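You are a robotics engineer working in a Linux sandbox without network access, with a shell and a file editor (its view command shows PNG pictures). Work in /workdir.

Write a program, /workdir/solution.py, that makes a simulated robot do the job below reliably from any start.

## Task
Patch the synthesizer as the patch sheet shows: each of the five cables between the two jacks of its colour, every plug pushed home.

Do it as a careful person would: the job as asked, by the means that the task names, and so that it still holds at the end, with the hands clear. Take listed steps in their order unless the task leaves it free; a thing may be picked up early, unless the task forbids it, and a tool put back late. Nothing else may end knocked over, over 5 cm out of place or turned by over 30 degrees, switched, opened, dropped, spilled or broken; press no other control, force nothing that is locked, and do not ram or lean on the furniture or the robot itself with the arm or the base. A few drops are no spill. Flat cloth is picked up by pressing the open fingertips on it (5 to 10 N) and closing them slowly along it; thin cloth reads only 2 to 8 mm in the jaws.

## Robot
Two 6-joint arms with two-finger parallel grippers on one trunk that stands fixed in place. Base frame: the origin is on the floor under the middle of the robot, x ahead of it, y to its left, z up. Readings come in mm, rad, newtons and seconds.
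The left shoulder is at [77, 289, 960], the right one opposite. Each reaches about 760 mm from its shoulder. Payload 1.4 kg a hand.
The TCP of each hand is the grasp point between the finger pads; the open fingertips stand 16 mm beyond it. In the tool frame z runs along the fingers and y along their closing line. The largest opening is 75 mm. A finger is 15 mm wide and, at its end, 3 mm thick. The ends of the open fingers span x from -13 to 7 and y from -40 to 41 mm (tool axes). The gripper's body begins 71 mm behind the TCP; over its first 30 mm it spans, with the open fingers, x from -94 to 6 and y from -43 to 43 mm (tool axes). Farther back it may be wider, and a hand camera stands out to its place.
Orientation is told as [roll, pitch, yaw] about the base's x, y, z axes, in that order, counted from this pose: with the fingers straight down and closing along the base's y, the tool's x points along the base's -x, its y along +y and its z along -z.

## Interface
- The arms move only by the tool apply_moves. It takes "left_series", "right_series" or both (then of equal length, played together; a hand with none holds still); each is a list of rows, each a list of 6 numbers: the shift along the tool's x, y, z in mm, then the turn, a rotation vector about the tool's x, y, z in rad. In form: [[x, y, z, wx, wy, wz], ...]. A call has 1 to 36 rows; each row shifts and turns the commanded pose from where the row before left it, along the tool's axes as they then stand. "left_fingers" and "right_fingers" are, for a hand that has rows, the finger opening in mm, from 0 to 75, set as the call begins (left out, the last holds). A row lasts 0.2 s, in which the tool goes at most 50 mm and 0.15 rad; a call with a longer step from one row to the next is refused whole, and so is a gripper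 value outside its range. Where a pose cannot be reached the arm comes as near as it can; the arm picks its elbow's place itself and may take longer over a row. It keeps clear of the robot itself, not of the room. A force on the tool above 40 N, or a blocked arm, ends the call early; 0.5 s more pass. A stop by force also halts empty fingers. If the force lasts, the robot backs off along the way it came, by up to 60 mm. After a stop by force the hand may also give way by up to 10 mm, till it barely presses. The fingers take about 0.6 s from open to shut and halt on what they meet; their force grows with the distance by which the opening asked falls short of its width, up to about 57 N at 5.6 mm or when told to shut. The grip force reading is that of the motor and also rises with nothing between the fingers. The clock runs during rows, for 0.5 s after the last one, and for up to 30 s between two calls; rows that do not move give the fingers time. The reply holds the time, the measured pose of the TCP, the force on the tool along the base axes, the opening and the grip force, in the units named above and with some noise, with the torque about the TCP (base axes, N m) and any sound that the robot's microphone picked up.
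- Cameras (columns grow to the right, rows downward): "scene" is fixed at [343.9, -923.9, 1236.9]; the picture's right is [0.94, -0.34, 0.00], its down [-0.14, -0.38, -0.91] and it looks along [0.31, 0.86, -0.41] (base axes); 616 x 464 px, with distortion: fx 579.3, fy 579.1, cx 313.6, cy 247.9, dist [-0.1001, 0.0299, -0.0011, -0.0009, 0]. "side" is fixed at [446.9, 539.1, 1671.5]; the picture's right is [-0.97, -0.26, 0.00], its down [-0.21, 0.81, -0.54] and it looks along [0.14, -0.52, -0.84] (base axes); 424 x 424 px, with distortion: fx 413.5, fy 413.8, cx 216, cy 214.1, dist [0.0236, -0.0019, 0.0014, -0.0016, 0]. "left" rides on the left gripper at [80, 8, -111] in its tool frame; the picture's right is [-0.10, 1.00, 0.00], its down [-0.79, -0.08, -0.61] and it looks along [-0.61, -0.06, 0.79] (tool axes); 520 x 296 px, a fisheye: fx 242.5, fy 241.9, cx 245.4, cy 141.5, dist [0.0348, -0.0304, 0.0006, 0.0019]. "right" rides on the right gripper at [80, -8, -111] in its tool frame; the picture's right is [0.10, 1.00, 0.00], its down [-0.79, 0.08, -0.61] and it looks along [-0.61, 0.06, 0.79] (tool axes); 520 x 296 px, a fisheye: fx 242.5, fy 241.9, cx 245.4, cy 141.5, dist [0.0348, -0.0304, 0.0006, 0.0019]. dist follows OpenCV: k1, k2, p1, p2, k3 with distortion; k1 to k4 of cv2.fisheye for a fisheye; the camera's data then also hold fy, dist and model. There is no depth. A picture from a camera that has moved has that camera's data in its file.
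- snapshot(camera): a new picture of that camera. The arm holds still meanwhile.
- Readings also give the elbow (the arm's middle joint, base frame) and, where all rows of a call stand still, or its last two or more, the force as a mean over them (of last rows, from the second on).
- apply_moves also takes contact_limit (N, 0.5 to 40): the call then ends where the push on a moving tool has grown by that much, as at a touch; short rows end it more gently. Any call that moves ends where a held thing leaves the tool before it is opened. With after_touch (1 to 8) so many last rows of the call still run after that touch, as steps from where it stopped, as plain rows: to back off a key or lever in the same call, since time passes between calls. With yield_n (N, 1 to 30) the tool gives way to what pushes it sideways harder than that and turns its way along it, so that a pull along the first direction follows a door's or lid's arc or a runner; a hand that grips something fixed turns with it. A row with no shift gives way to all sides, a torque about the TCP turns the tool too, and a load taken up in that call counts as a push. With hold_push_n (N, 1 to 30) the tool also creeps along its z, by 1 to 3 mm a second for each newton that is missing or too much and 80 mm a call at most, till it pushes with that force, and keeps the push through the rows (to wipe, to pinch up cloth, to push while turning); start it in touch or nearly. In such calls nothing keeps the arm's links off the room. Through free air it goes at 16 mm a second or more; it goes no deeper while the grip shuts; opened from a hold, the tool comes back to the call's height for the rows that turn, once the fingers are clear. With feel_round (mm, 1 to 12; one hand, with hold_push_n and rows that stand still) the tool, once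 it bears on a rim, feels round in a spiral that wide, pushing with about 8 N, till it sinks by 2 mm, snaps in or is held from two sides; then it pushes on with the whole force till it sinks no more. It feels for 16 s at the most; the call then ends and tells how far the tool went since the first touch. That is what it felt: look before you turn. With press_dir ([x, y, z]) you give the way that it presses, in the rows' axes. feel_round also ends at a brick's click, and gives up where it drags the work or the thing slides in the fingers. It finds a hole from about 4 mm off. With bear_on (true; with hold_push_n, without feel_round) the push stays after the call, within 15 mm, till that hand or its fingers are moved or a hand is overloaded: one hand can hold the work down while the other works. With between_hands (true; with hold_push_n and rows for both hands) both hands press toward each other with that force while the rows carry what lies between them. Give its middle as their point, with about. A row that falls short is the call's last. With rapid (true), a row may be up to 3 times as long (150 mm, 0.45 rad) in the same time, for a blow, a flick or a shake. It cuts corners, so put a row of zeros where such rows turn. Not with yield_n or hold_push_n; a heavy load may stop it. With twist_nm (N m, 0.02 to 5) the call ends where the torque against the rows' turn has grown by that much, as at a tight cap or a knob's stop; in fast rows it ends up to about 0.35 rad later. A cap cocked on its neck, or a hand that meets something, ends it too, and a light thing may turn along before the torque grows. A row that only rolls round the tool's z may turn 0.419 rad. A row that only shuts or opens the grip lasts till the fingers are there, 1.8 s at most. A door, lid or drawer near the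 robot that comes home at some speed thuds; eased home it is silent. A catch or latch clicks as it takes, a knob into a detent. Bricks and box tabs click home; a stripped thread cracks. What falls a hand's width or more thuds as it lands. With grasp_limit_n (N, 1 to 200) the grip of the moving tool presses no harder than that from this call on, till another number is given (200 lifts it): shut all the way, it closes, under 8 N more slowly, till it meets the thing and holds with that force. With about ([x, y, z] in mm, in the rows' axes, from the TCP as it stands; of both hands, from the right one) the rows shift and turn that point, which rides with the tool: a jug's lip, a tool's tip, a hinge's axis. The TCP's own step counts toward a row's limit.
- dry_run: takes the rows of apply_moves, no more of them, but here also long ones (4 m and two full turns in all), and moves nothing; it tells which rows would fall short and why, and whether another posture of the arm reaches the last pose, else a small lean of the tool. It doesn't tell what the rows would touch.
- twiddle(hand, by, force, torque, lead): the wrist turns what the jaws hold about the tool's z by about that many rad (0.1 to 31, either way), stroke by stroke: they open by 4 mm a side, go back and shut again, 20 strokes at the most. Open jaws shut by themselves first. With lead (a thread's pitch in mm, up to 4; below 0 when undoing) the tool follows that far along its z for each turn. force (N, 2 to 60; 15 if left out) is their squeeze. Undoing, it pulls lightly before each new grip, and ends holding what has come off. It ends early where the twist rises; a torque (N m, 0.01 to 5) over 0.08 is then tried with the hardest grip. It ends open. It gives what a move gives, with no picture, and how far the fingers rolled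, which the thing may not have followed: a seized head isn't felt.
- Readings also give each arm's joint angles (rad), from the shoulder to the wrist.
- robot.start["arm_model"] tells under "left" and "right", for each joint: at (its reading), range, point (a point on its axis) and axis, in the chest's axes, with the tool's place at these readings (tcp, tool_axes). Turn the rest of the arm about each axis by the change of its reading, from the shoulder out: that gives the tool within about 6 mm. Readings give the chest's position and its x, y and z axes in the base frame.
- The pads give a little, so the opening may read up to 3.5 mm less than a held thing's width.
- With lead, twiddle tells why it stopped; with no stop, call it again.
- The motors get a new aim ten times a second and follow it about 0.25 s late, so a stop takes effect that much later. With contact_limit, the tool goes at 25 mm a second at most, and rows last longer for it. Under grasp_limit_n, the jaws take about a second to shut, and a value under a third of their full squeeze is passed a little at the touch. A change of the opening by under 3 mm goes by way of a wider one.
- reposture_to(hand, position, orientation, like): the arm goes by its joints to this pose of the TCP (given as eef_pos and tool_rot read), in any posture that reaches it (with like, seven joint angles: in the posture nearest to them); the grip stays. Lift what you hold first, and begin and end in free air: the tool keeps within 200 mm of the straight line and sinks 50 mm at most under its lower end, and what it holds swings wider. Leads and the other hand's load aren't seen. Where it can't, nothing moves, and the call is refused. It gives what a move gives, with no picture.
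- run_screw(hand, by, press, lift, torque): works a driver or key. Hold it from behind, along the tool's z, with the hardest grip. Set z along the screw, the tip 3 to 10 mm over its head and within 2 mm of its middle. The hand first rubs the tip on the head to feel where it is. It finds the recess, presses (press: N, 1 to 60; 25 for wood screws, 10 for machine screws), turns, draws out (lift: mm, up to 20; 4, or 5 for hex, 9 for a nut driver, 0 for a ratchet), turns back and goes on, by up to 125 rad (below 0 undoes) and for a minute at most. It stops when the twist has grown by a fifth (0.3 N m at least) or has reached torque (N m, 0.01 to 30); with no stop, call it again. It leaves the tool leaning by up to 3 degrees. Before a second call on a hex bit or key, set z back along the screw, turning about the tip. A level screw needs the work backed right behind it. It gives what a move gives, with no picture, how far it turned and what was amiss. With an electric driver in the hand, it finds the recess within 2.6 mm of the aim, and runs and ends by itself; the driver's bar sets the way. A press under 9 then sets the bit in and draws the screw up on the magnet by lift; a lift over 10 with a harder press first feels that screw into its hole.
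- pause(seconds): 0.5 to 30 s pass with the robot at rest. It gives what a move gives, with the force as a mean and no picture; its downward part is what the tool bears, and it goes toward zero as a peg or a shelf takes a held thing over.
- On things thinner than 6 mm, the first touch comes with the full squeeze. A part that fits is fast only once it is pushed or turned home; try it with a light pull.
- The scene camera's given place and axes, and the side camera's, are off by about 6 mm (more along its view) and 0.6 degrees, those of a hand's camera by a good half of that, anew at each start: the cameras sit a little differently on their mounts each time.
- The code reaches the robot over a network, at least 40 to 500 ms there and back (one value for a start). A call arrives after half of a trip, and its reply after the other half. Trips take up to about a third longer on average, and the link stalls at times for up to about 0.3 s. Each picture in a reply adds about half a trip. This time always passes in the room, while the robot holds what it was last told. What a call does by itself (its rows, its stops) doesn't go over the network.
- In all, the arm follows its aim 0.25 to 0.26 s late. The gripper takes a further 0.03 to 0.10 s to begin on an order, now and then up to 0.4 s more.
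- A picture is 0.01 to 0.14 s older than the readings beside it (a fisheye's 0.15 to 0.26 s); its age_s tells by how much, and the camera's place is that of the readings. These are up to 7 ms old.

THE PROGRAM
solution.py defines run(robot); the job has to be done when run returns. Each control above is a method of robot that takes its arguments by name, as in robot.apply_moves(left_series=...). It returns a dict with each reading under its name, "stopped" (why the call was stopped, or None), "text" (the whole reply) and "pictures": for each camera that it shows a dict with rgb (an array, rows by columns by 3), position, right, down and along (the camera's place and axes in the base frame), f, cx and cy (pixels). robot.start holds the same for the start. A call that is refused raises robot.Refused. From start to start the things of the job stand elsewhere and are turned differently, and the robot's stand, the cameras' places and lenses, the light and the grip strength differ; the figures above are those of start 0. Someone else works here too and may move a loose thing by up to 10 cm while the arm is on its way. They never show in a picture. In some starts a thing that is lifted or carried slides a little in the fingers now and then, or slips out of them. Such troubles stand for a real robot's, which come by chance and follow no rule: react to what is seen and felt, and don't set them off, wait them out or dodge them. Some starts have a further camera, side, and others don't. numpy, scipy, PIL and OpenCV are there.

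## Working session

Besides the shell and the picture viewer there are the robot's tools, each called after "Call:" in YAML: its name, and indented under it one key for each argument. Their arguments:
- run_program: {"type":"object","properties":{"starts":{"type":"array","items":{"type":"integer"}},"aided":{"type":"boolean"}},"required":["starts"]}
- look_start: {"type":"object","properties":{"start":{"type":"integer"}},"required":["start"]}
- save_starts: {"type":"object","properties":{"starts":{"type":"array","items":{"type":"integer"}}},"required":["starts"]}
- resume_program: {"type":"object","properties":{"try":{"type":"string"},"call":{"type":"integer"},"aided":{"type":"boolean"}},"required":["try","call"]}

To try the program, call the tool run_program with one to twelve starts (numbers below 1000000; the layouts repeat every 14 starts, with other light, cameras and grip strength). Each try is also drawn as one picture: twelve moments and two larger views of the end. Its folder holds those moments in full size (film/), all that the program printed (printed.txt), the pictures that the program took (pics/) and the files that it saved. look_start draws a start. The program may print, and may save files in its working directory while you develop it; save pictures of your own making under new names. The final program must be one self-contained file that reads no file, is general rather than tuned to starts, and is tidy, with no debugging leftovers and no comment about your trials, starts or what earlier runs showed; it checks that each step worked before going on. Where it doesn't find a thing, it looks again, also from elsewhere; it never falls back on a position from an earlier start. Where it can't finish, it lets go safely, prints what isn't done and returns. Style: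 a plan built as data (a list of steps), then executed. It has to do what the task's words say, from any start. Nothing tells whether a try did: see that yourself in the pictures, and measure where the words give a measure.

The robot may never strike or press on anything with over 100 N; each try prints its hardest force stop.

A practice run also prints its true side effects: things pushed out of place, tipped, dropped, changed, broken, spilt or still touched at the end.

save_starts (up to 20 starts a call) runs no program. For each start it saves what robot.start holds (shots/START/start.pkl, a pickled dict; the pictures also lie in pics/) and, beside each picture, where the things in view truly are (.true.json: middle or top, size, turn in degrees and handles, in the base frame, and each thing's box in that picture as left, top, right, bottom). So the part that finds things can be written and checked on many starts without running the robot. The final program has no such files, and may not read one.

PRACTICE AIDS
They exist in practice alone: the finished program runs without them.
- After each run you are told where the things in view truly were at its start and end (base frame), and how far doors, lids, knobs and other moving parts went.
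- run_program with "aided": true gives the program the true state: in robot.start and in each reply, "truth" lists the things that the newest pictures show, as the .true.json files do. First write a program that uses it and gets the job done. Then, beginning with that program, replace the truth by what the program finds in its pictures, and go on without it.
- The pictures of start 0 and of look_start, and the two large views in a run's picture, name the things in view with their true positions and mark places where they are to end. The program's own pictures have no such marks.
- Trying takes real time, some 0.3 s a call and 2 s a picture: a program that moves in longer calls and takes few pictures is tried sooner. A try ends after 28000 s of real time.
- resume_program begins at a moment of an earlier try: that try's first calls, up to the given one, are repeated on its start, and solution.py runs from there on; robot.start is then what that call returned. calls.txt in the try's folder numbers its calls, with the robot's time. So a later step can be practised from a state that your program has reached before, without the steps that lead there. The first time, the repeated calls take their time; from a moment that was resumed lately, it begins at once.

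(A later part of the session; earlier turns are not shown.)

```bash
cd /workdir; sed -n 400,801p src/g_work.py
```

```text
            views = self.locate(colour)
        except Trouble:
            if loose:
                raise
            self.unplug(colour, seating)
            return False
        for plug, own in itertools.product(self.lying[colour], self.patch[colour]):
            if plug.back[2] > .8 and norm(self.panel.inv() @ plug.tip - jack_place(own) - ENTERED * UP) < 10:
                self.seated[own] = colour
                return False
        grasps = filter(None, [self.choose_grasp(plug, seating, self.clutter(views, plug)) for plug in self.lying[colour]])
        way = min((self.way_from(grasp, colour, jack, seating) for grasp in grasps), default=Way(np.inf),
                  key=lambda way: way.cost + norm(way.grasp.point - place) / 15)
        awkward = way.cost > 28 or way.grasp.bite < SURE_BITE or any(map(self.lies_behind, self.lying[colour]))
        if loose and awkward and (self.moves[colour] < 3 or way.cost == np.inf) and self.lay_out(colour, seating, views):
            return False
        if not loose and (way.cost == np.inf and self.setbacks[colour] > 1 or way.lay and len(self.staged[colour]) > 3):
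            self.unplug(colour, seating)
            return False
        if way.cost == np.inf:
            raise Blocked(f"no hand gets at a {colour} plug")
        self.take(way.grasp, colour)
        if way.relay:
            self.change_hold(way.relay, colour)
        elif way.lay:
            self.staged[colour].append(way.lay.plug.middle)
            self.lay(way.lay, colour)
        return not way.lay

    # -- seating

    def watch(self, arm, spot, views):
        """A picture of a spot just over the panel from this arm, as much from the side as the others allow."""
        def worth(eyes, jacks):
            way = unit(eyes - spot)
            value = differs(eyes, spot, views) * np.minimum(jacks, 8) * (jacks > 4) * norm(way[:, :2]) ** 2
            if self.holder:
                value *= .3 + abs(way @ self.holder.pose.R[:, 1])
            return value * np.clip((way[:, 2] - .15) / .2, 0, 1) / norm(eyes - spot)

        return self.view_from_best([arm], spot, worth)

    def fit_hold(self, colour, view, outlines, spread):
        """Fit the held plug to a new picture and to earlier outlines. Gives the outlines that show it."""
        self.check_grip()
        if view is None or view.doubt > 1.5:
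            return outlines
        tried = outlines + [Outline(view, colour, self.holder.pose, self.held)]
        held, shown = fit_upright(tried, squared(self.held), FINGERS_FROM + 6, spread)
        axis = held.R[:, 2]  # DEV
        log(f"hold {held.p} was {self.held.p} lean {np.degrees(np.arctan2(-axis[0], -axis[2])):.1f} side {np.degrees(axis[1]):.1f} {shown} from {self.panel.inv() @ view.pose.p}")  # DEV
        if not shown[-1]:
            return outlines
        self.held = held
        check_hand(self, self.holder, colour, held, False)  # DEV
        return list(itertools.compress(tried, shown))

    def measure_hold(self, colour, shunned):
        """Find how the plug sits in the hand, from two looks of the other that differ from the shunned. Gives the outlines."""
        arm, views, outlines = self.holder, list(shunned), []
        for _ in range(4):
            view = self.watch(self.other(arm), arm.pose @ self.held @ [0, 0, PIN + 2], views)
            views += [view] if view else []
            outlines = self.fit_hold(colour, view, outlines, self.spread)
            if len(outlines) > 1:
                break
        if not outlines:
            raise Trouble("the plug does not show in the hand")
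        return outlines

    def touching(self, tool, height):
        """The command for the held pin to stand so far over the panel; or, below 0, to press on it or sink into a jack."""
        return self.holder.pressing(tool.shifted(height * UP), self.held.p, max(-height / 2.5, 0))

    def sweep(self, mouth, cable, turn):
        """Slide the pin over the panel to push a cable off the jack, each way in turn. Tells whether that was called for and could be done."""
        if (norm(cable) < PLUG_RADIUS + 1).sum() < 5:
            return False
        arm, middle = self.holder, cable[norm(cable) < norm(cable).min() + 3].mean(0)
        across = heading(azimuth(np.linalg.eigh(np.cov(cable.T))[1][:, 2]) + np.pi / 2)
        across, tool = across * np.copysign(1, across @ middle) * (-1) ** (turn // 2), mouth @ self.held.inv()
        for way, side in itertools.product((across, -across), (5 * (-1) ** turn, -5 * (-1) ** turn)):
            track = [tool.shifted(side * np.cross(UP, way) + s * way) for s in np.linspace(middle @ way - 9, 22, 12)]
            if all(self.can_take(arm, pose, 12) and min(self.clearance(arm, pose, 12)) > 2 for pose in track):
                log("SWEEP", way @ self.panel.R, side, middle @ self.panel.R, len(cable))  # DEV
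                trim = arm.approach(track[0].shifted(7 * UP), UP, 1.5)
                arm.play([self.touching(track[0].shifted(trim), height) for height in (4, 1, -2)]
                         + [self.touching(pose.shifted(trim), -2) for pose in track], rest=2)
                log("swept to", (arm.pose @ self.held.p - mouth.p) @ self.panel.R, arm.force); film(self, self.other(arm))  # DEV
                arm.line(track[-1].shifted(20 * UP), step=6)
                return True
        return False

    def line_up(self, colour, mouth, outlines):
        """Bring the pin just over the jack, as the other hand's camera sees it. Gives the shift that the command needs."""
        arm, watcher, trim = self.holder, self.other(self.holder), 0.
        for _ in range(3):
            trim = arm.approach(mouth.shifted(5 * UP) @ self.held.inv(), UP, .6, trim)
            before, spot = self.held, arm.pose @ self.held @ [0, 0, PIN + 2]
            if self.sees_past_holder(watcher, watcher.pose @ watcher.camera, spot):
                view = self.look(watcher)
            else:
                log("hidden")  # DEV
                view = self.watch(watcher, spot, [outline.view for outline in outlines[:-1]])
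            self.fit_hold(colour, view, outlines[:-1], HOLD_SPREAD / 2)
            if norm(((arm.pose @ self.held.p) - (arm.pose @ before.p))[:2]) < .6:
                break
        return trim

    def enter(self, mouth, trim):
        """Let the pin down into the jack, lightly, and rub it round if it stands on the rim. Tells whether it is in."""
        arm, tool = self.holder, (mouth @ self.held.inv()).shifted(trim)
        ways = [[self.touching(tool, height) for height in (3, 1, -1, -3, -5)]]
        ways += [[self.touching(tool.shifted(radius * heading(turn)), -5) for turn in rad(range(0, 390, 24))] for radius in RUBS]
        depths = []
        for way in ways:
            arm.play(way + [self.touching(tool, -7)], rest=3)
            log("enter tip", arm.pose @ self.held.p - mouth.p, arm.force)  # DEV
            depths.append((mouth.p - arm.pose @ self.held.p)[2])
            if depths[-1] > max([4.8] + [depth + 1.2 for depth in depths[:-1]][:1]) and arm.force[2] < 8:
                return True
        return False

    def push(self, mouth, most):
        """Push the entered plug straight down, harder and harder, till it snaps or up to this force."""
        arm, held, before = self.holder, self.held, self.ear.snaps
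        entered = arm.pose @ held.p

        def at(height):
            return Pose([*entered[:2], mouth.p[2] + height], mouth.R) @ held.inv()

        for force in range(5, most + 1, 3):
            depth = max((arm.pose @ held.p - mouth.p)[2] - 1.5, HOME - 3)
            arm.line(arm.pressing(at(depth), held.p, force), rest=3)
            log("push", force, "tip", arm.pose @ held.p - mouth.p, arm.force, self.ear.snaps - before)  # DEV
            self.strained = arm.force[2] > 16
            if self.ear.snaps > before or norm(arm.force) > force + 10:
                break
        arm.line(at(max((arm.pose @ held.p - mouth.p)[2], HOME)), rest=2)

    def grip_anew(self, mouth):
        """Take a fresh hold of the plug that stands in the jack, as steep as the arm allows. Gives the upright mouth."""
        arm, tip = self.holder, self.holder.pose @ self.held.p
        upright = Pose(mouth.p, rot([0, 0, azimuth(mouth.R[:, 0])]))
        plug = Pose([*tip[:2], max(tip[2], mouth.p[2] + ENTERED - 2)], upright.R)
        for held in (in_hand(rad(lean)) for lean in (65, 70, 75, 80)):
            if all(self.can_take(arm, plug.shifted(h * UP) @ held.inv(), NARROW, 5, .08) for h in (0, HOME - ENTERED)):
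                arm.line(arm.pose, rest=2)
                arm.grip(16)
                arm.line(plug @ held.inv(), step=4, rest=2)
                arm.line((plug @ held.inv()).shifted(.7 * (plug.p - arm.pose @ held.p)), rest=2)
                arm.grip(0)
                self.held = held
                log("regrip", arm.pose @ held.p - plug.p)  # DEV
                self.check_grip()
                return upright
        return mouth

    def push_home(self, mouth):
        """Push the entered plug till it snaps, with a fresh hold where it jams or the hand lacks room, and let go."""
        before = self.ear.snaps
        with contextlib.suppress(Trouble):
            self.park(self.other(self.holder))
        tips, rest = self.clearance(self.holder, mouth.shifted(HOME * UP) @ self.held.inv(), NARROW)
        self.push(mouth, 17 if tips > 2 and rest > 7 else 5)
        for most in (17, 17, 20):
            if self.ear.snaps == before:
                mouth = self.grip_anew(mouth)
                self.push(mouth, most)
        self.withdraw()

    def withdraw(self):
        """Let go of a plug that stands in a jack."""
        arm = self.holder
        self.let_go(arm, NARROW, self.raised(arm, arm.pose @ Pose([0, 0, -22]), 6, NARROW))
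        with contextlib.suppress(Trouble):
            arm.line(self.raised(arm, arm.pose @ Pose([0, 0, -15]), 55, NARROW), step=20)

    def mend_hold(self, colour, jack):
        """Take a better hold of a plug that does not go into its jack."""
        arm, place = self.holder, self.panel @ jack_place(jack)
        _, relay = self.choose_relay(arm, self.held, self.seating_costs(jack), arm.pose.p, place, self.anchor(colour))
        if relay is None:
            raise Trouble("the plug sits too badly in the hand")
        self.change_hold(relay, colour)

    def insert(self, colour, jack):
        """Carry the held plug to its jack, clear that of cables, and push the plug in."""
        arm, slants, views, sweeps, misses = self.holder, rad([0, -2, 2, -4, 4, -6, 6]), [], 0, 0
        for _ in range(9):
            seat = self.seat_for(arm, self.held, jack, slants=slants)
            if seat is None or misses == 3:
                self.mend_hold(colour, jack)
                misses = 0
                continue
            log("mouth turn", np.degrees(seat.turn), seat.cost)  # DEV
            over = seat.mouth.shifted(16 * UP) @ self.held.inv()
            if norm(over.p - arm.pose.p) > 35 or norm(over.minus(arm.pose)[3:]) > .3:
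                self.carry(colour, seat.mouth.p, over.shifted(24 * UP))
            arm.line(over, step=8, rest=3)
            outlines = self.measure_hold(colour, views[-misses:][:1] if misses else [])
            views = [outline.view for outline in outlines]
            seat = self.seat_for(arm, self.held, jack, seat.turn + rad([0, -7.5, 7.5]), slants)
            if seat is None or norm((seat.mouth.p - arm.pose @ self.held.p)[:2]) > 20:
                continue
            if sweeps < 4 and self.sweep(seat.mouth, self.cable_at(jack, views), sweeps):
                sweeps += 1
                continue
            mouth = seat.mouth.shifted(seat.mouth.R @ (AIM * [1, 1 if arm.hand == "right" else -1, 0]))
            if self.enter(mouth, self.line_up(colour, mouth, outlines)):
                self.seated[jack] = colour
                self.push_home(mouth)
                return
            arm.line(arm.pose.shifted(12 * UP), step=6)
            misses += 1
        raise Trouble("the pin does not find the jack")

    def gap_at(self, views, jack, colour):
        """How far the plug in a jack stands from home, and the evidence that there is one."""
        place, fits = self.panel @ jack_place(jack), []

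        def prior(plug):
            return np.r_[(plug.tip - place)[:2] / .4, (plug.tip[2] - place[2] - HOME) / 8, plug.back[:2] / .05]

        windows = [Window(view, colour, self.panel, place + 18 * UP) for view in views]
        for gap in (0, 6):
            plug = fit_plug(windows, Plug(place + (HOME + MIDDLE + gap) * UP, UP), prior)
            fits.append((plug_evidence(windows, plug), plug.tip[2] - place[2] - HOME))
        evidence, gap = max(fits)
        log(f"gap {jack} {gap:.1f} evidence {evidence:.2f} of {len(views)}")  # DEV
        check_seat(self, jack, colour)  # DEV
        return gap, evidence

    def inspect(self, jack, views):
        """How far the plug in a jack stands from home; one that seems to stand out is looked at again. Adds to the views."""
        spot, gap = self.panel @ jack_place(jack) + 8 * UP, UNSEEN
        arms = sorted(self.arms.values(), key=lambda arm: norm(spot - SHOULDER[arm.hand]))
        for arm in [arms[0], *arms, arms[1], None]:
            if len(views) > 1:
                fitted, evidence = self.gap_at(views, jack, self.seated[jack])
                gap = fitted if evidence > .7 else MISSING if evidence < -1.5 else UNSEEN
                if gap < 2.6 or gap != UNSEEN and abs(evidence) > 2:
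                    break
            view = arm and self.watch(arm, spot, views)
            views += [view] if view else []
        return gap

    def take_seated(self, jack, gap):
        """Take hold of a plug that stands in its jack, so far from home. Gives the pose at the jack's mouth."""
        colour = self.seated.pop(jack)
        seating = self.seating_costs(jack)
        hand, lean = min(seating, key=seating.get, default=(None, None))
        seat = hand and self.seat_for(self.arms[hand], in_hand(rad(lean)), jack)
        self.seated[jack] = colour
        if seat is None:
            raise Blocked("no hand gets at the seated plug")
        arm, held = self.arms[hand], in_hand(rad(lean))
        tool = seat.mouth.shifted((HOME + gap) * UP) @ held.inv()
        self.park(self.other(arm))
        self.travel(arm, self.raised(arm, tool @ Pose([0, 0, -30]), 40, NARROW), fingers=NARROW + 2)
        arm.approach(tool, -tool.R[:, 2], 1.5)
        arm.grip(0)
        self.holder, self.held, self.trail = arm, held, [tool.shifted(50 * UP)]
        self.check_grip()
        return seat.mouth

    def pull_out(self, jack):
        """Draw the held plug out of its jack, harder and harder."""
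        arm, tool = self.holder, self.holder.pose
        for force in range(6, 31, 4):
            if arm.pose.p[2] < tool.p[2] + 11:
                arm.line(arm.pressing(tool.shifted(10 * UP), self.held.p, -force), rest=2)
                log("pull", force, arm.pose.p - tool.p, arm.force, arm.opening)  # DEV
        if arm.pose.p[2] < tool.p[2] + 11 or not 7 < arm.opening < 14:
            arm.line(tool, rest=2)
            self.withdraw()
            raise Blocked("the plug does not come out of its jack")
        self.home.discard(jack)
        del self.seated[jack]
        arm.line(self.raised(arm, tool, 50, 12), step=10)
        self.ear.home, self.spread = len(self.home), HOLD_SPREAD

    def seat_again(self, colour, jack):
        """Push home a plug that stands in its jack; every other time, take it out and put it in anew."""
        gap = self.inspect(jack, [])
        if gap == MISSING:
            self.lying[self.seated.pop(jack)] = [Plug(self.panel @ jack_place(jack), UP)]
            raise Trouble("the plug does not stand in its jack")
        mouth = self.take_seated(jack, np.clip(gap, 1, 6))
        if self.doubted[jack] in (2, 4):
            self.pull_out(jack)
            self.insert(colour, jack)
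        else:
            self.push_home(mouth)

    def unplug(self, colour, seating):
        """Pull the seated plug of a cable whose other plug cannot be had, and lay the whole cable out anew."""
        jack, self.staged[colour] = next(jack for jack in self.seated if self.seated[jack] == colour), []
        self.take_seated(jack, 0)
        haul = self.choose_haul(self.holder, self.held, seating, self.lanes_for(colour))
        if not haul:
            self.withdraw()
            raise Blocked(f"the {colour} cable cannot be laid out anew")
        self.pull_out(jack)
        self.bring_along(haul, colour)

    def plug_in(self, colour, jack):
        """One try at getting a plug of this colour home in this jack. Tells whether it is; else the cable may lie better."""
        self.checked, before = False, self.ear.snaps
        if jack in self.seated:
            self.seat_again(colour, jack)
        elif self.fetch(colour, jack):
            self.insert(colour, jack)
        else:
            return False
        snapped = self.ear.snaps > before
        if self.strained or not snapped:
            gap = self.inspect(jack, [])
            trusted = gap == UNSEEN and (snapped or self.doubted[jack]) or self.doubted[jack] > 3 and gap < 4
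            if gap > 2.6 and not trusted:
                self.doubted[jack] += 1
                self.ear.home -= snapped
                raise Trouble("the plug does not go home")
            self.ear.home += not snapped
        self.note_home(jack)
        return True

    def note_home(self, jack):
        colour = self.seated[jack]
        self.home.add(jack)
        self.staged[colour] = []
        if self.home.issuperset(self.patch[colour]):
            self.lying[colour] = []

    def review(self, closely=False):
        """Take those plugs as no longer home that were heard to pop or are seen to stand out. Tells whether all is well."""
        popped, views = len(self.home) - self.ear.home, []
        gaps = {jack: self.inspect(jack, views) for jack in sorted(self.home) if popped > 0 or closely}
        ranked = sorted(gaps, key=lambda jack: 2 * self.doubted[jack] - gaps[jack])
        loose = [jack for i, jack in enumerate(ranked) if i < popped or gaps[jack] > 4 and self.doubted[jack] < 2]
        if gaps: log("POPPED" if loose else "REVIEWED", loose, gaps)  # DEV
        self.home.difference_update(loose)
        self.doubted.update(loose)
        self.ear.home = len(self.home)
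        return not loose

    def check_all(self, *_):
        """Look at every plug that should be home, and clear the hands. Tells whether all are."""
        self.checked = True
        well = self.review(closely=True)
        self.free_hands()
        return well

    # -- when something has gone wrong

    def put_back(self, colour, jack):
        """Lay the held plug down for another try; with its whole cable, if that is loose."""
        arm, seating, pose = self.holder, self.seating_costs(jack), self.holder.pose @ self.held
        haul = self.anchor(colour) is None and self.choose_haul(arm, self.held, seating, self.lanes_for(colour))
        if haul:
            self.bring_along(haul, colour)
            return
        stages = self.stages_for(colour, jack, Plug(pose @ [0, 0, MIDDLE], pose.R[:, 2]))
        _, lay = self.choose_lay(arm, lean_of(self.held), seating, stages)
        if lay:
            self.lay(lay, colour)

    def recover(self, colour, jack):
        """After a step has failed: take a held plug back the way it came and lay it down, and clear the hands."""
        arm = self.holder
        if arm and self.held and 7 < arm.opening < 14 and jack not in self.seated:
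            with contextlib.suppress(Trouble):
                self.park(self.other(arm))
                reached = np.argmin([norm(pose.p - arm.pose.p) for pose in self.trail])
                arm.follow(self.trail[reached::-1], 15)
                self.put_back(colour, jack)
        if self.holder and self.held:
            self.lying[colour] = [Plug([*arm.pose.p[:2], self.ground(arm.pose.p)], UP)]
        if jack in self.seated and self.ear.home > len(self.home):
            self.note_home(jack)
        self.free_hands()

    def lowered(self, arm):
        """The pose straight below the hand from which a thing that it lets go has no way to fall."""
        pose = arm.pose
        for lower in (arm.pose.shifted(-depth * UP) for depth in range(10, 500, 10)):
            if (not self.can_take(arm, lower, WIDE) or min(self.clearance(arm, lower, WIDE)) < 15
                    or lower.p[2] < self.ground(lower.p) + 40):
                break
            pose = lower
        return pose

    def free_hands(self):
        arm = self.holder
        if arm:
            with contextlib.suppress(Trouble):
                arm.line(self.lowered(arm) if arm.opening > .4 else arm.pose, step=15)
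                self.let_go(arm, WIDE, self.raised(arm, arm.pose @ Pose([0, 0, -20]), 20, WIDE))
            self.holder = self.held = None
        for arm in 2 * list(self.arms.values()):
            with contextlib.suppress(Trouble):
                self.park(arm)
```

```bash
cd /workdir; cat src/z_run.py; cat src/d_world.py | sed -n 1,200p
```

```text
# ---------------------------------------------------------------- the plan

Step = namedtuple("Step", "text action colour jack")
MOST_TRIES, MOST_TO_BRING_OUT = 26, 8  # for each cable
MOST_TIME = 5000.  # seconds


def prepare(bench):
    """Find the synthesizer, calibrate both arms on it, see where the cables lie and read the sheet."""
    first_views = [bench.picture(name) for name in bench.fixed]
    bench.find_panel(first_views)
    for view in first_views:
        bench.balance(view)
    for arm in bench.arms.values():
        bench.calibrate(arm)
    bench.settle_frames()
    bench.patch = bench.read_sheet(first_views + bench.survey())
    bench.behind = {colour for colour in bench.patch if all(map(bench.lies_behind, bench.lying[colour]))}
    bench.order = cable_order(bench)


def loose_side(bench, colour):
    """How far to the left of the panel's middle a cable's loose plugs lie."""
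    return np.mean([bench.from_above(plug.middle)[1] for plug in bench.lying[colour]] or [0])


def cable_order(bench):
    """The cables on the side that those from behind will span, the inner one first; then those; then the rest."""
    side = np.sign(sum(jack_place(jack)[1] for colour in bench.behind for jack in bench.patch[colour]) or 1)
    beside = sorted(set(bench.patch) - bench.behind, key=lambda colour: abs(loose_side(bench, colour)))
    first = [colour for colour in beside if side * loose_side(bench, colour) > 0]
    return list(dict.fromkeys(first + sorted(bench.behind) + beside))


def make_plan(bench):
    """The steps that are left.

    Cables are brought out from behind the synthesizer while the panel is bare. Then it goes cable by cable, the
    nearer jack first; but an IN jack waits for the OUT jack that it would bar. A look at all plugs comes last.
    """
    wanted, plan = {}, []
    for colour in bench.order:
        side = np.sign(loose_side(bench, colour))
        for jack in sorted(bench.patch[colour], key=lambda jack: -side * jack_place(jack)[1]):
            if jack not in bench.home:
                wanted[jack] = colour
        if colour in bench.behind:
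            outer = max(bench.patch[colour], key=lambda jack: abs(jack_place(jack)[1]))
            plan.append(Step(f"the {colour} cable out from behind the synthesizer", bench.bring_out, colour, outer))
    while wanted:
        jack = next(jack for jack in wanted if jack[0] == "OUT" or ("OUT", jack[1]) not in wanted)
        colour = wanted.pop(jack)
        plan.append(Step(f"a {colour} plug into {jack[0]} jack {jack[1] + 1}", bench.plug_in, colour, jack))
    if plan or not bench.checked:
        plan.append(Step("a look at all plugs", bench.check_all, None, None))
    return plan


def postpone(bench, colour):
    """Let the next unfinished cable go first."""
    order = bench.order
    later = [other for other in order[order.index(colour) + 1:] if not bench.home.issuperset(bench.patch[other])]
    if later:
        order.remove(colour)
        order.insert(order.index(later[0]) + 1, colour)


def attempt(bench, step):
    """Try a step once, and clear up if it fails. Tells whether it is done."""
    try:
        return step.action(step.colour, step.jack)
    except (Trouble, ArithmeticError, LookupError, ValueError, TypeError, AttributeError) as trouble:
        log("TROUBLE", trouble, "" if isinstance(trouble, Trouble) else __import__("traceback").format_exc())  # DEV
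        print(f"{step.text}: {trouble}")
        bench.recover(step.colour, step.jack)
        bench.setbacks[step.colour] += 1
        if step.action == bench.plug_in and (isinstance(trouble, Blocked) or bench.setbacks[step.colour] % 5 == 0):
            postpone(bench, step.colour)
        return False


def carry_out(bench, plan, tries):
    """Do the steps in turn, till one is not done or undoes an earlier one."""
    for step in plan:
        checkpoint(bench, tries)  # DEV
        log("=========", step.text)  # DEV
        done = attempt(bench, step)
        tries[step.colour] += 1
        if tries[step.colour] >= MOST_TO_BRING_OUT:
            bench.behind.discard(step.colour)
        if tries[step.colour] >= MOST_TRIES and step.colour in bench.order and not done:
            bench.order.remove(step.colour)
        if not bench.review() or not done:
            return


def work(bench, tries):
    while bench.ear.time < MOST_TIME and (plan := make_plan(bench)):
        carry_out(bench, plan, tries)


def run(robot):
    bench = Patcher(robot)
    try:
        prepare(bench)
        work(bench, Counter())
    except Trouble as trouble:
        print(trouble)
    if bench.panel:
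        bench.free_hands()
    left = [f"a {colour} plug into {row} jack {column + 1}" for colour, jacks in bench.patch.items()
            for row, column in jacks if (row, column) not in bench.home]
    print("Not done: " + "; ".join(left or ["the whole patch"]) if left or not bench.patch else "All plugs are home.")


# ---------------------------------------------------------------- the room

PIN, BODY, RELIEF = 14., 24., 10.
MIDDLE, PLUG_LENGTH = PIN + BODY / 2, PIN + BODY + RELIEF
PLUG_RADIUS, PIN_RADIUS, CABLE_RADIUS = 6., 1.75, 2.
HOME, ENTERED = -13.5, -8.  # the heights of a pin's tip over the panel: pushed home, and just standing by itself

# Boxes in the panel frame.
CASE = np.array([[-75., -172., -PANEL_HEIGHT], [79., 172., 3.]])
KNOBS = np.array([[42., -132., 0.], [68., 132., 17.]])
# Boxes in the table frame, which is where the panel stands at first.
MAT = np.array([[-95., -392., -200.], [260., 392., -PANEL_HEIGHT]])
TABLE = np.array([[-155., -900., -200.], [900., 900., -PANEL_HEIGHT - 9]])
BEYOND_MAT = np.array([[[270., -600., -60.], [600., 600., 200.]], [[230., 410., -60.], [600., 700., 50.]],
                       [[230., -700., -60.], [600., -410., 50.]]])
# The robot's own trunk, in the base frame.
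TRUNK = np.array([[[-150., -432., 795.], [172., 432., 860.]], [[10., 255., 860.], [110., 345., 1000.]],
                  [[10., -345., 860.], [110., -255., 1000.]]])


def box_distance(points, box):
    off = np.maximum(box[0] - points, points - box[1])
    return norm(np.maximum(off, 0)) + np.minimum(off.max(-1), 0)


def box_crossed(box, start, ends):
    """Whether the line from the start to each end passes through the box."""
    way = np.where(abs(ends - start) < 1e-9, 1e-9, ends - start)
    crossings = np.array([(corner - start) / way for corner in box])
    enter, leave = crossings.min(0).max(-1), crossings.max(0).min(-1)
    return (enter < leave) & (enter < 1) & (leave > 0)


def screened(panel, eye, points):
    """Whether the synthesizer or the robot's trunk stands between the eye and each point."""
    return (box_crossed(CASE + [[-1, -1, 0], [1, 1, -4]], panel.inv() @ eye, panel.inv() @ points)
            | box_crossed(TRUNK[0], eye, points))


def seated_box(jack):
    return jack_place(jack) + np.array([[-6.5, -6.5, 0], [6.5, 6.5, BODY + RELIEF / 2]])


def loop_box(jack):
    """The room that the cable of a seated plug takes."""
    return jack_place(jack) + np.array([[-25., -35., -200.], [100., 35., 165.]])


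@functools.lru_cache(maxsize=200)
def hand_shape(hand, opening):
    """Points that span the hand (tool frame), their radii, and which of them are fingertips."""
    fingers = np.concatenate([finger_corners(side, opening) for side in (-1, 1)], 1)
    fingers = np.concatenate([fingers, np.linspace(fingers[0], fingers[1], 5)[1:-1], fingers[1:3].mean(0)[None]])
    fingers = fingers.reshape(-1, 3)
    body = list(itertools.product((-94, -44, 6), (-43, 0, 43), (-71, -101)))
    stick = np.linspace([80, 8 if hand == "left" else -8, -121], [0, 0, -121], 5)
    wrist = [[-44, 0, z] for z in (-130, -165, -200)]
    points = np.concatenate([fingers, body, stick, wrist])
    radii = np.r_[np.zeros(len(fingers) + len(body)), 15, [6] * 4, 30, 34, 38]
    return points, radii, points[:, 2] > -30


def arm_shape(arm, q, opening):
    """Balls that cover the whole arm in the base frame, from the shoulder out."""
    tool, joints = forward(arm.hand, sagged(q, arm.errors))
    tool, joints = tool.shifted(arm.shift), joints + np.outer([0, .5, 1, 1], arm.shift)
    points, radii, _ = hand_shape(arm.hand, round(opening))
    links = np.concatenate([np.linspace(a, b, 6) for a, b in zip(joints[:-1], joints[1:])])
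    return np.concatenate([links, tool @ points]), np.r_[[42] * len(links), radii + 4]


def in_open_view(lens, pixels, margin):
    """Whether these pixels of a hand's camera lie inside its picture and clear of its own narrow fingers."""
    u, v = pixels[..., 0] - lens.c[0], pixels[..., 1] - lens.c[1]
    inside = (v > margin - lens.c[1]) & (np.hypot(u, v) < lens.f[0] - margin) & (v < lens.c[1] - margin)
    return inside & (v < -32 - margin + np.maximum(abs(u) - 30, 0) * 1.2)


class Bench:
    """What is known about the workplace, and the means to look and to travel in it."""

    def __init__(self, robot):
        self.robot, self.ear = robot, Ear()
        self.arms = {hand: Arm(robot, hand, self.ear, self.make_way) for hand in HANDS}
        self.fixed = [name for name in robot.start["pictures"] if name not in HANDS]
        self.face = Face()
        self.greys = {name: [] for name in robot.start["pictures"]}  # the mat's colour in each camera's pictures
        self.panel, self.table, self.calibrated = None, None, False
        self.hints = []  # postures from which the panel seemed to stand elsewhere, and where
        self.seated = {}  # the colour in each jack that holds a plug
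        self.holder = None  # the arm that holds a plug or a cable
        self.trail = []  # the way along which it has carried that

    def other(self, arm):
        return self.arms[HANDS[arm.hand == "left"]]

    @property
    def mat(self):
        return self.panel.p[2] - PANEL_HEIGHT

    # -- looking

    def picture(self, name):
        """A new picture, a hand's posed by its arm."""
        view = View(name, self.ear.listen(self.robot.snapshot(camera=name))["pictures"][name])
        if name in HANDS:
            view.pose = self.arms[name].pose @ self.arms[name].camera
        for arm in self.arms.values():
            view.hide_hand(arm.pose, arm.opening, 6 if arm.hand == name else 4)
        dump(view, self)  # DEV
        if self.panel:
            self.balance(view)
        return view

    def in_sight(self, view, points):
        return (view.sample(view.clear, view.project(points)) > 0) & ~screened(self.panel, view.pose.p, points)

    def balance(self, view):
        """Take the camera's colour cast out of a picture: the mat is grey."""
        points, greys = self.table @ plane_grid(*MAT.T[:2], 10, -PANEL_HEIGHT), self.greys[view.name]
        rgb = view.sample(view.rgb, view.project(points))[self.in_sight(view, points)] + 1.
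        if len(rgb) > 150:
            greys.append(np.median(rgb / rgb[:, 1:2], 0))
        view.grey, view.colours = np.median(greys or [view.grey], 0), {}

    def search_panel(self, view):
        """Look for the panel all over the picture: its pose in the base frame, or None."""
        middle = Pose([480, 0, SHOULDER["left"][2] - 170])
        turns = rad(np.arange(-90, 91, 5))
        _, pose = self.face.search(view, middle.inv() @ view.pose, 320, turns, (.84, .92, 1, 1.09, 1.2), 4.)
        _, pose = self.face.search(view, pose, 30, rad(np.arange(-4, 5, 2)), (.96, 1, 1.04))
        found = self.face.register(view, pose, (25, .02 if view.name in self.fixed else .1))
        log("search", view.name, found and len(found[2]))  # DEV
        if found is None or len(found[2]) < 8:
            return None
        panel = view.pose @ found[0].inv()
        return Pose(panel.p, rot([0, 0, azimuth(panel.R[:, 0])]))

    def find_panel(self, views):
        for view in itertools.chain(views, map(self.picture, HANDS)):
            self.panel = self.table = self.search_panel(view)
            if self.panel:
                return
        raise Trouble("the synthesizer is not in sight")

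    def look(self, arm):
        """A hand's picture, posed by the panel if that is in view. It shows also if the synthesizer has been moved."""
        view = self.picture(arm.hand)
        guess, found = self.panel.inv() @ view.pose, None

        def drift():
            """Where the picture puts the panel, against where it is thought to be: along the table, and otherwise."""
            d = (view.pose @ found[0].inv()).minus(self.panel)
            return max(norm(d[:2]), 150 * abs(d[5])), max(abs(d[2]), 150 * norm(d[3:5]))

        if self.calibrated:
            found = self.face.register(view, guess, (3, .02))
        if found is None or max(drift()) > 5:
            found = None
            if in_open_view(view, view.project(self.panel @ JACK_PLACES), 10).sum() > 5:
                margin, turns, scales = (120, range(-30, 31, 3), [1]) if self.calibrated else (60, range(-12, 13, 3), (.9, 1, 1.1))
                _, guess = self.face.search(view, guess, margin, rad(turns), scales)
                found = self.face.register(view, guess, (15, .1), (16, 10, 6, 3, 3))
            if found and self.calibrated and max(drift()) > 5:
                log("DRIFT", drift(), len(found[2]))  # DEV
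                if len(found[2]) < 12 or drift()[1] > 9:
                    return view
                if drift()[0] > 5:
                    self.suspect_move(arm, view.pose @ found[0].inv(), drift()[0] > 20 and len(found[2]) > 15)
        log("look", arm.hand, found and (len(found[2]), (view.pose @ found[0].inv()).minus(self.panel) * [1, 1, 1, 57.3, 57.3, 57.3]))  # DEV
        if found:
            seen, info, points = found
            if self.calibrated and drift()[0] > 12:
                return view
            if drift()[0] < 3.5:
                self.hints = []
            view.pose, view.doubt = self.panel @ seen, max(.6, 12 / (len(points) + 3))
            if len(points) >= (30 if self.face.learnt else 10) and not self.seated and not self.holder:
                self.face.learn(view, seen)
            if len(points) >= 10 and not self.hints:
                arm.add_sighting(self.panel, seen, info)
        return view

    def suspect_move(self, arm, place, plain):
        """Take the synthesizer to stand at this new place if that is plain, or once three postures agree on it."""
        self.hints = [(q, hint) for q, hint in self.hints
                      if norm(q - arm.q) > .3 and norm(hint.minus(place) * [1, 1, 0, 0, 0, 150]) < 6] + [(arm.q, place)]
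        if plain or len(self.hints) > 2:
            log("MOVED", place.minus(self.panel))  # DEV
            self.panel, self.hints = Pose([*place.p[:2], self.panel.p[2]], rot([0, 0, azimuth(place.R[:, 0])])), []

    def settle_frames(self):
        """Fit the panel's place together with both arms' errors."""
        arms, n = list(self.arms.values()), len(ARM_SPREAD)

        def drift(z):
            return self.panel.nudged(np.r_[20 * z[:3], 0, 0, .04 * z[3]]) @ self.panel.inv()
```

```bash
cd /workdir; sed -n 200,428p src/d_world.py
```

```text
        def misfit(z):
            return np.concatenate([z[:4]] + [arm.misfit(z[4 + i * n:4 + (i + 1) * n] * ARM_SPREAD, drift(z))
                                             for i, arm in enumerate(arms)])

        start = np.concatenate([np.zeros(4)] + [arm.errors / ARM_SPREAD for arm in arms])
        z = least_squares(misfit, start, loss="soft_l1", f_scale=2, max_nfev=15).x
        log("rms", np.std(misfit(z)))  # DEV
        shift = drift(z)
        for i, arm in enumerate(arms):
            arm.believe(z[4 + i * n:4 + (i + 1) * n] * ARM_SPREAD)
            for sighting in arm.sightings:
                sighting[2] = shift @ sighting[2]
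            log("errors", arm.hand, np.degrees(arm.errors[:6]), arm.errors[6:9], np.degrees(arm.errors[9:15]), arm.errors[15:], arm.shift)  # DEV
        self.panel = self.table = shift @ self.panel
        self.calibrated = True
        log("panel", self.panel.p, np.degrees(azimuth(self.panel.R[:, 0])), "TRUE", true_panel(self) and true_panel(self).p)  # DEV

    # -- room to move

    def clearance(self, arm, pose, opening):
        """How far the fingertips stay from the things on the table, and the rest of the hand from the table too."""
        points, radii, tips = hand_shape(arm.hand, round(opening))
        things = ((self.table, [MAT, TABLE, *BEYOND_MAT]), (self.panel, [CASE, KNOBS, *map(seated_box, self.seated)]))
        gaps = np.hstack([box_distance((frame.inv() @ pose @ points)[:, None], np.swapaxes(boxes, 0, 1)) for frame, boxes in things])
        return gaps[tips, 2:].min(), (gaps.min(1) - radii)[~tips].min()

    def off_loops(self, arm, pose, opening):
        """How far the hand stays from the cables that stand up from the panel."""
        points, radii, _ = hand_shape(arm.hand, round(opening))
        local = self.panel.inv() @ pose @ points
        return min([(box_distance(local, loop_box(jack)) - radii).min() for jack in self.seated], default=99.)

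    def off_trunk(self, arm, q, opening):
        balls, radii = (part[9:] for part in arm_shape(arm, q, opening))
        return (box_distance(balls[:, None], TRUNK.swapaxes(0, 1)).min(1) - radii).min()

    def off_other_arm(self, arm, q, opening):
        other = self.other(arm)
        (mine, r), (theirs, s) = arm_shape(arm, q, opening), arm_shape(other, other.q, other.opening)
        r, s = (radii + 10 * (radii > 30) for radii in (r, s))  # the wrist's motors stand out
        return (cdist(mine, theirs) - r[:, None] - s).min()

    def links_apart(self, arm, q, other_q):
        """How far each arm's links stay from the other arm in these postures."""
        (mine, r), (theirs, s) = arm_shape(arm, q, 20), arm_shape(self.other(arm), other_q, 20)
        return (cdist(mine, theirs) - r[:, None] - s - 20)[(r > 30)[:, None] | (s > 30)].min()

    def can_take(self, arm, pose, opening, spare=3., margin=.03):
        """Whether the arm reaches this pose clear of the trunk."""
        q = arm.joints(pose, spare, margin)
        return q is not None and self.off_trunk(arm, q, opening) > 4

    def raised(self, arm, pose, height, opening):
        """A pose so much higher, pitched up or drawn in as far as the arm needs it."""
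        outward = heading(azimuth(pose.p - SHOULDER[arm.hand]))
        for pitch, back in itertools.product((0, .15, .3, .5, .8), (0, 30, -30, 60, 100)):
            tried = Pose(pose.p + height * UP - back * outward, rot(pitch * np.cross(outward, UP)) @ pose.R)
            if self.can_take(arm, tried, opening):
                return tried
        return pose

    def route(self, arm, target, opening, load=None):
        """Poses that lead to the target clear of everything: straight, by the joints, over the top or round the front."""
        start = arm.aim

        def by_joints(a, b):
            qa, qb = (inverse(arm.hand, pose)[0] for pose in (a, b))
            if qa is None or qb is None:
                return between(a, b)
            n = int(max(abs(qb - qa).max() / .08, len(between(a, b))))
            return [forward(arm.hand, q)[0] for q in np.linspace(qa, qb, n + 2)[1:]]

        def gaps(pose):
            points = self.panel.inv() @ pose @ np.array([[0, 0, 16], [0, 0, 16] if load is None else load])
            over_plugs = box_distance(points, CASE + [[0, 0, 0], [0, 0, 45 if self.seated else 15]]).min()
            return np.array([min(*self.clearance(arm, pose, opening), points[:, 2].min() + PANEL_HEIGHT),
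                             over_plugs + 10, self.off_loops(arm, pose, opening) - 20])

        def brushing(path):
            """How much too near the path comes to the standing cables; without end if it comes near anything else."""
            worst = 0.
            for pose in path[len(path) // 2:] + path[:len(path) // 2]:
                short = np.min([[25] * 3] + [g - 2 + .35 * norm(pose.p - p) for p, g in ends], 0) - gaps(pose)
                if short[:2].max() > 0:
                    return np.inf
                worst = max(worst, short[2])
            return worst

        def possible(pose):
            q = arm.joints(pose, 0.5, 0.01)
            return q is not None and self.off_trunk(arm, q, opening) >= 0 and self.off_other_arm(arm, q, opening) >= 12

        def legs(pose):
            """Ways out from an end of the route: their lengths, how much they brush, and their poses."""
            yield 0, 0, [pose]
            for rise, front in [(50, 0), (100, 0), (160, 0)] + [(15, 45), (15, 90), (70, 120), (240, 0)] * bool(self.seated):
                leg = between(pose, self.raised(arm, pose.shifted(-front * self.panel.R[:, 0]), rise, opening))
                if all(map(possible, leg)):
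                    yield np.hypot(rise, front), brushing(leg), [pose] + leg

        def paths():
            """The possible ones, by length and brushing; the middle of each is worked out only when its turn comes."""
            queue, count = [], itertools.count()
            for (length, worst, out), (more, other, back), middle in itertools.product(legs(start), legs(target), (between, by_joints)):
                base = (length + more) / 20
                heapq.heappush(queue, (base + max(worst, other), next(count), base, None, middle, out, back))
            while queue:
                cost, _, base, path, middle, out, back = heapq.heappop(queue)
                if cost == np.inf:
                    return
                if path is None:
                    path = middle(out[-1], back[-1])
                    heapq.heappush(queue, (max(cost, base + brushing(path)), next(count), base, path, middle, out, back))
                elif all(map(possible, path[len(path) // 2:] + path[:len(path) // 2])):
                    if cost - base > 10: log("brushing route", round(cost - base))  # DEV
                    yield out[1:] + path + back[-2::-1]

        ends = [(pose.p, gaps(pose)) for pose in (start, target)]
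        return next((path for path in itertools.islice(paths(), 6 * possible(target)) if not arm.objection(path)), None)

    def travel(self, arm, target, fingers=None, load=None):
        path = self.route(arm, target, arm.opening if fingers is None else fingers, load)
        if path is None:
            raise Trouble(f"the {arm.hand} arm finds no free way")
        if arm is self.holder:
            self.trail += path
            arm.follow(path, 22, rest=2)
        else:
            arm.play(path, fingers, rest=2)
        if norm(arm.reading.p - arm.command.p) > 25:
            arm.reset_command()
            raise Trouble(f"something holds the {arm.hand} arm back")

    def make_way(self, arm, poses):
        """Park the other arm if it is idle and stands in this one's way."""
        other, q = self.other(arm), arm.joints(poses[-1], -3, -.02)
        if other is not self.holder and q is not None and self.off_other_arm(arm, arm.q, 20) < 110:
            if self.off_other_arm(arm, q, 12) < 12 or "other arm" in arm.objection(poses):
                self.park(other)

    def park(self, arm):
        side = 1 if arm.hand == "left" else -1
        place = Pose([320, side * 460, self.panel.p[2] + 190], tool_axes(side * .4, 0))
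        if norm(arm.pose.p - place.p) > 40:
            self.travel(arm, place)

    # -- places to look from

    def viewpoints(self, arm, spot, worth):
        """Poses of this arm that show a spot, the best first.

        worth(eyes, jacks) rates the camera's places, given how many jacks each has in view.
        """
        outward, options = azimuth(spot - SHOULDER[arm.hand]), []
        places = np.array(list(itertools.product(range(-210, 121, 30), range(-210, 211, 30), (60, 100, 140, 190))), float)
        places += [spot[0], spot[1], self.panel.p[2]]
        over_case = box_distance(self.panel.inv() @ places * [1, 1, 0], CASE) < 40
        places = places[~over_case | (places[:, 2] > self.panel.p[2] + 80)]
        jacks, start = self.panel @ JACK_PLACES, self.panel.inv() @ spot
        screens = [CASE - [[0, 0, 0], [0, 0, 4]]] + [seated_box(jack) for jack in self.seated]
        screens = [box for box in screens if box_distance(start, box) > 0]
        for yaw, tilt in itertools.product(outward + rad(np.arange(-75, 76, 15)), rad([-15, 0, 15, 30, 45])):
            axes = tool_axes(yaw, tilt)
            eyes, turn = places + axes @ arm.camera.p, axes @ arm.camera.R
            seen = in_open_view(arm.lens, arm.lens.lens((spot - eyes) @ turn), 35)
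            tools, eyes = places[seen], eyes[seen]
            shown = in_open_view(arm.lens, arm.lens.lens((jacks - eyes[:, None]) @ turn), 15).sum(1)
            hidden = sum(box_crossed(box, start, self.panel.inv() @ eyes) for box in screens) + box_crossed(TRUNK[0], spot, eyes)
            values = worth(eyes, shown) * .2 ** hidden / norm(spot - SHOULDER[arm.hand]) ** 2
            options += [(values[i], Pose(tools[i], axes)) for i in np.flatnonzero(values > 0)]
        for value, pose in sorted(options, key=lambda option: -option[0]):
            if (self.off_loops(arm, pose, 10) > 15 and self.can_take(arm, pose, 10, 10, .1)
                    and min(self.clearance(arm, pose, 10)) > 35):
                yield value, pose

    def sees_past_holder(self, arm, camera, spot):
        """Whether the hand that holds a plug leaves the spot and enough of the panel in this camera's view."""
        points = np.vstack([spot, self.panel @ JACK_PLACES])
        lines = self.holder.pose.inv() @ np.linspace(points, camera.p, 60)
        shown = in_open_view(arm.lens, arm.lens.project(points, camera), 15) & ~inside_hand(lines, 12, 2).any(0)
        return shown[0] and shown.sum() > 5

    def view_from_best(self, arms, spot, worth):
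        """Take one of these arms to the best place to look at the spot from, and look."""
        options = heapq.merge(*[zip(self.viewpoints(arm, spot, worth), itertools.repeat(arm)) for arm in arms],
                              key=lambda option: -option[0][0])
        tries = 0
        for (_, pose), arm in options:
            if self.holder and not self.sees_past_holder(arm, pose @ arm.camera, spot):
                continue
            try:
                if not self.holder:
                    self.park(self.other(arm))
                if self.off_other_arm(arm, arm.joints(pose), 10) > 35:
                    self.travel(arm, pose, 0 if arm.opening > 12 else None)
                    return self.look(arm)
            except Trouble:
                tries += 1
                if tries > 10:
                    break
        return None

    def calibrate(self, arm):
        """Show the panel to the hand's camera from postures that differ as much as they can."""
        jacks, options, visited = self.panel @ JACK_PLACES, [], []
        for x, y, z, yaw, tilt in itertools.product(
                (-130, -80, -30, 20), range(-180, 181, 60), (85, 120), range(-80, 81, 40), (-5, 15, 35, 55)):
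            pose = self.panel @ Pose([x, y, z], tool_axes(rad(yaw), rad(tilt)))
            camera = pose @ arm.camera
            shown = in_open_view(arm.lens, arm.lens.project(jacks, camera), 22)
            fineness = (shown * (camera.p[2] - jacks[:, 2]) / norm(jacks - camera.p) ** 2).sum()
            if (shown.sum() >= 9 and fineness > .018 and self.can_take(arm, pose, 12, 25, .17)
                    and min(self.clearance(arm, pose, 12)) > 45):
                options.append((pose, arm.joints(pose), shown.sum(), fineness))
        self.park(self.other(arm))
        while options and len(arm.sightings) < 5 and len(visited) < 9:
            if arm.sightings:
                options.sort(key=lambda o: min(norm(o[1] - q) for q in visited) * (o[2] * o[3]) ** .5)
            else:
                options.sort(key=lambda o: o[2] + 60 * o[3])
            pose, q, *_ = options.pop()
            path = self.route(arm, pose, 12)
            if path:
                visited.append(q)
                arm.play(path, 0, rest=2)
                self.look(arm)
        if len(arm.sightings) < 3:
            raise Trouble(f"the {arm.hand} camera cannot make out the panel")
```

```bash
cd /workdir; cat src/a_geo.py; cat dev/truth.py
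```

```text
"""Patch the synthesizer as its patch sheet shows.

Lengths are mm and angles rad, unless a name or comment says degrees. The panel frame has its origin on the
panel in the middle of the OUT row; x points to the knobs, y to the left, z up.
"""
import contextlib
import functools
import heapq
import itertools
from collections import Counter, namedtuple

import cv2
import numpy as np
from scipy import ndimage
from scipy.optimize import least_squares
from scipy.spatial import KDTree
from scipy.spatial.distance import cdist
from scipy.spatial.transform import Rotation

HANDS = ("left", "right")
UP = np.array([0., 0., 1.])
DOWN_POSE = np.diag([-1., 1., -1.])
rad = np.radians


class Trouble(Exception):
    """A step did not work."""


class Blocked(Trouble):
    """A step cannot be done as things lie now."""


# ---------------------------------------------------------------- geometry

def unit(v):
    v = np.asarray(v, float)
    return v / np.maximum(np.linalg.norm(v, axis=-1, keepdims=True), 1e-12)


def norm(v):
    return np.linalg.norm(v, axis=-1)


def rot(v):
    angle = np.sqrt(v[0] ** 2 + v[1] ** 2 + v[2] ** 2)
    if angle < 1e-12:
        return np.eye(3)
    k = np.array([[0, -v[2], v[1]], [v[2], 0, -v[0]], [-v[1], v[0], 0]]) / angle
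    return np.eye(3) + np.sin(angle) * k + (1 - np.cos(angle)) * k @ k


def rotvec(R):
    return Rotation.from_matrix(R).as_rotvec()


def wrap(angle):
    return (angle + np.pi) % (2 * np.pi) - np.pi


def heading(angle):
    return np.array([np.cos(angle), np.sin(angle), 0.])


def azimuth(v):
    return np.arctan2(v[1], v[0])


class Pose:
    """A rigid transform."""

    def __init__(self, p=(0, 0, 0), R=None):
        self.p = np.array(p, float)
        self.R = np.eye(3) if R is None else R

    def __matmul__(self, other):
        if isinstance(other, Pose):
            return Pose(self.p + self.R @ other.p, self.R @ other.R)
        return np.asarray(other, float) @ self.R.T + self.p

    def inv(self):
        return Pose(-self.p @ self.R, self.R.T)

    def shifted(self, by):
        return Pose(self.p + by, self.R)

    def nudged(self, d):
        """Shifted by d[:3] and turned about its own origin by d[3:], both in the parent's axes."""
        return Pose(self.p + d[:3], rot(d[3:]) @ self.R)

    def minus(self, other):
        return np.r_[self.p - other.p, rotvec(self.R @ other.R.T)]


def tool_axes(yaw, tilt):
    """Fingers closing level, turned to the heading yaw and tilted from straight down toward it."""
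    return rot([0, 0, yaw]) @ rot([0, -tilt, 0]) @ DOWN_POSE


# ---------------------------------------------------------------- arm kinematics

SHOULDER = {"left": np.array([60., 300., 960.]), "right": np.array([60., -300., 960.])}
JOINT_RANGE = np.array([[-2.58, 2.58], [-1.535, 2.059], [0.035, 3.054],
                        [-1.535, 1.535], [-1.535, 1.535], [-2.059, 2.059]])
UPPER_ARM, FOREARM, WRIST_LINK, WRIST_TO_TCP = 264., np.array([-60., 0., 245.]), 74., np.array([44., 0., 166.3])


def forward(hand, q):
    """The tool's pose, and the places of shoulder, elbow, wrist pitch joint and wrist centre."""
    A = rot([0, 0, q[0]])
    points = [SHOULDER[hand] + A @ [20, 0, 0]]
    for angle, link in zip(q[1:4], ([0, 0, UPPER_ARM], FOREARM, [0, 0, WRIST_LINK])):
        A = A @ rot([0, angle, 0])
        points.append(points[-1] + A @ link)
    A = A @ rot([-q[4], 0, 0]) @ rot([0, 0, q[5]])
    return Pose(points[-1] + A @ WRIST_TO_TCP, A), np.array(points)


def inverse(hand, pose):
    """Joint angles for a pose (None if too far) and the reach that is left over."""
    wrist = pose.p - pose.R @ WRIST_TO_TCP - SHOULDER[hand]
    swing = azimuth(wrist)
    out, side, z = heading(swing), heading(swing + np.pi / 2), pose.R[:, 2]
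    link = unit(z - side * (z @ side))
    joint = wrist - WRIST_LINK * link
    r, h = joint @ out - 20, joint[2]
    span, a, b = np.hypot(r, h), UPPER_ARM, norm(FOREARM)
    if not 60 < span < a + b:
        return None, a + b - span
    lift = np.arctan2(r, h) - np.arccos((a * a + span * span - b * b) / (2 * a * span))
    elbow = np.pi - np.arccos((a * a + b * b - span * span) / (2 * a * b)) + np.arctan2(-FOREARM[0], FOREARM[2])
    x0 = np.cross(side, link)
    roll = np.arctan2(pose.R[:, 0] @ np.cross(z, x0), pose.R[:, 0] @ x0)
    pitch = wrap(np.arctan2(link @ out, link[2]) - lift - elbow)
    return np.array([swing, lift, elbow, pitch, np.arcsin(np.clip(z @ side, -1, 1)), roll]), a + b - span


def within_range(q, margin):
    return q is not None and bool(np.all((q > JOINT_RANGE[:, 0] + margin) & (q < JOINT_RANGE[:, 1] - margin)))


# Sections of a finger: z, x from, x to, thickness (tool axes).
FINGER = ((16, -5, 6, 3), (-25, -43, 7, 14), (-52, -72, 7, 26), (-54, -94, 7, 28), (-70, -94, 7, 28))


def finger_corners(side, opening):
    return np.array([[[x, side * (opening / 2 + y), z] for x in (x0, x1) for y in (0, thick)]
                     for z, x0, x1, thick in FINGER], float)


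def inside_hand(points, opening, margin):
    """Which points (tool frame) lie in the fingers or the gripper's body."""
    x, y, z = np.moveaxis(points, -1, 0)
    levels, backs, fronts, thick = np.array(FINGER[::-1], float).T
    inner = np.where(z > levels[0], opening / 2 - margin, -1)
    return ((z < levels[-1] + margin) & (z > -200) & (x < np.interp(z, levels, fronts) + margin)
            & (x > np.interp(z, levels, backs) - 1.4 * margin)
            & (abs(y) > inner) & (abs(y) < opening / 2 + np.interp(z, levels, thick) + margin))

def truths(name):
    return [t for t in _TRUTH.get('last') or [] if t['name']==name]
def true_panel(b):
    t=truths('desk synthesizer')
    if t: _TRUTH['panel']=(np.array(t[0]['centre'])+[0,0,18.5],t[0]['yaw']+90)
    if 'panel' not in _TRUTH: return None
    return Pose(_TRUTH['panel'][0],rot([0,0,rad(_TRUTH['panel'][1])]))@Pose([-2,0,0])
def true_plugs_now(b,colour):
    P=true_panel(b)
    if P is None: return []
    F=b.panel@P.inv();out=[]
    for t in truths(colour+' patch plug'):
        a,k=rad(t['yaw']+90),rad(t['tilt']);back=F.R@(heading(a)*np.sin(k)+UP*np.cos(k))
        out.append((Plug(F@np.array(t['centre'],float)+2*back,back),t))
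    return out
def show(b,p):
    return f"{b.panel.inv()@p.middle} head {np.degrees(azimuth(p.back@b.panel.R)):.0f} rise {np.degrees(np.arcsin(p.back[2])):.0f}"
def check_lying(b,colour,plugs):
    log('LYING',colour,[show(b,p)+f' ev {p.evidence:.1f}' for p in plugs],'TRUE',[show(b,p) for p,t in true_plugs_now(b,colour)])
def check_hand(b,arm,colour,held,snap=True):
    if not _TRUTH.get('last'): return
    if snap: b.picture(arm.hand)
    for p,t in true_plugs_now(b,colour):
        if norm(p.middle-arm.pose.p)<35:
            a=p.back@arm.pose.R;log('   INHAND tip',arm.pose.inv()@p.tip,'model',held.p,'lean',round(np.degrees(np.arctan2(-a[0],-a[2])),1),'ERR',p.tip-arm.pose@held.p)
def check_seat(b,jack,colour):
    for p,t in true_plugs_now(b,colour):
        if norm(p.tip-b.panel@jack_place(jack))<20: log('   TRUE gap',t['centre'][2]-806,'tilt',t['tilt'])
def film(b,arm=None):
    if _TRUTH.get('last'):
        b.picture(b.fixed[0])
        if arm: b.picture(arm.hand)
class _P(pickle.Pickler):
    def persistent_id(s,o):
        if isinstance(o,Spy): return 'robot'
        if isinstance(o,type) and globals().get(o.__name__) is o and o.__name__ in ('Patcher','Arm','Pose','View','Face','Plug','Step','Grasp','Touch','Ear'): return o.__name__
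class _U(pickle.Unpickler):
    def persistent_load(s,n): return s.robot if n=='robot' else globals()[n]
def checkpoint(b,tries):
    order=b.order
    n=b.robot.n;index=sum(tries.values());log('CHECKPOINT',n,index)
    _P(open(f'ck_{n}.pkl','wb')).dump((b,order,tries,dict(_TRUTH)))
    if index>=_STOP[0] or _TRUTH.get('t',0)>_STOP[1]: log('CUT');raise Done()
class Done(BaseException): pass
_STOP=[999,2500]
def restore(robot,path):
    u=_U(open(path,'rb'));u.robot=robot;b,order,tries,t=u.load();_TRUTH.update(t)
    b.__dict__.setdefault("staged",{c:[] for c in COLOURS});b.__dict__.setdefault("table",b.panel)
    robot.n=int(path.split('_')[-1][:-4])
    return b,order,tries
def told(b,g):
    return f"{g.arm.hand} at {b.panel.inv()@g.plug.middle} heading {np.degrees(azimuth(g.plug.back@b.panel.R)):.0f} rise {np.degrees(np.arcsin(g.plug.back[2])):.0f} roll {np.degrees(g.roll):.0f} lean {np.degrees(g.lean):.0f} room {b.room_for(g):.0f}"
```

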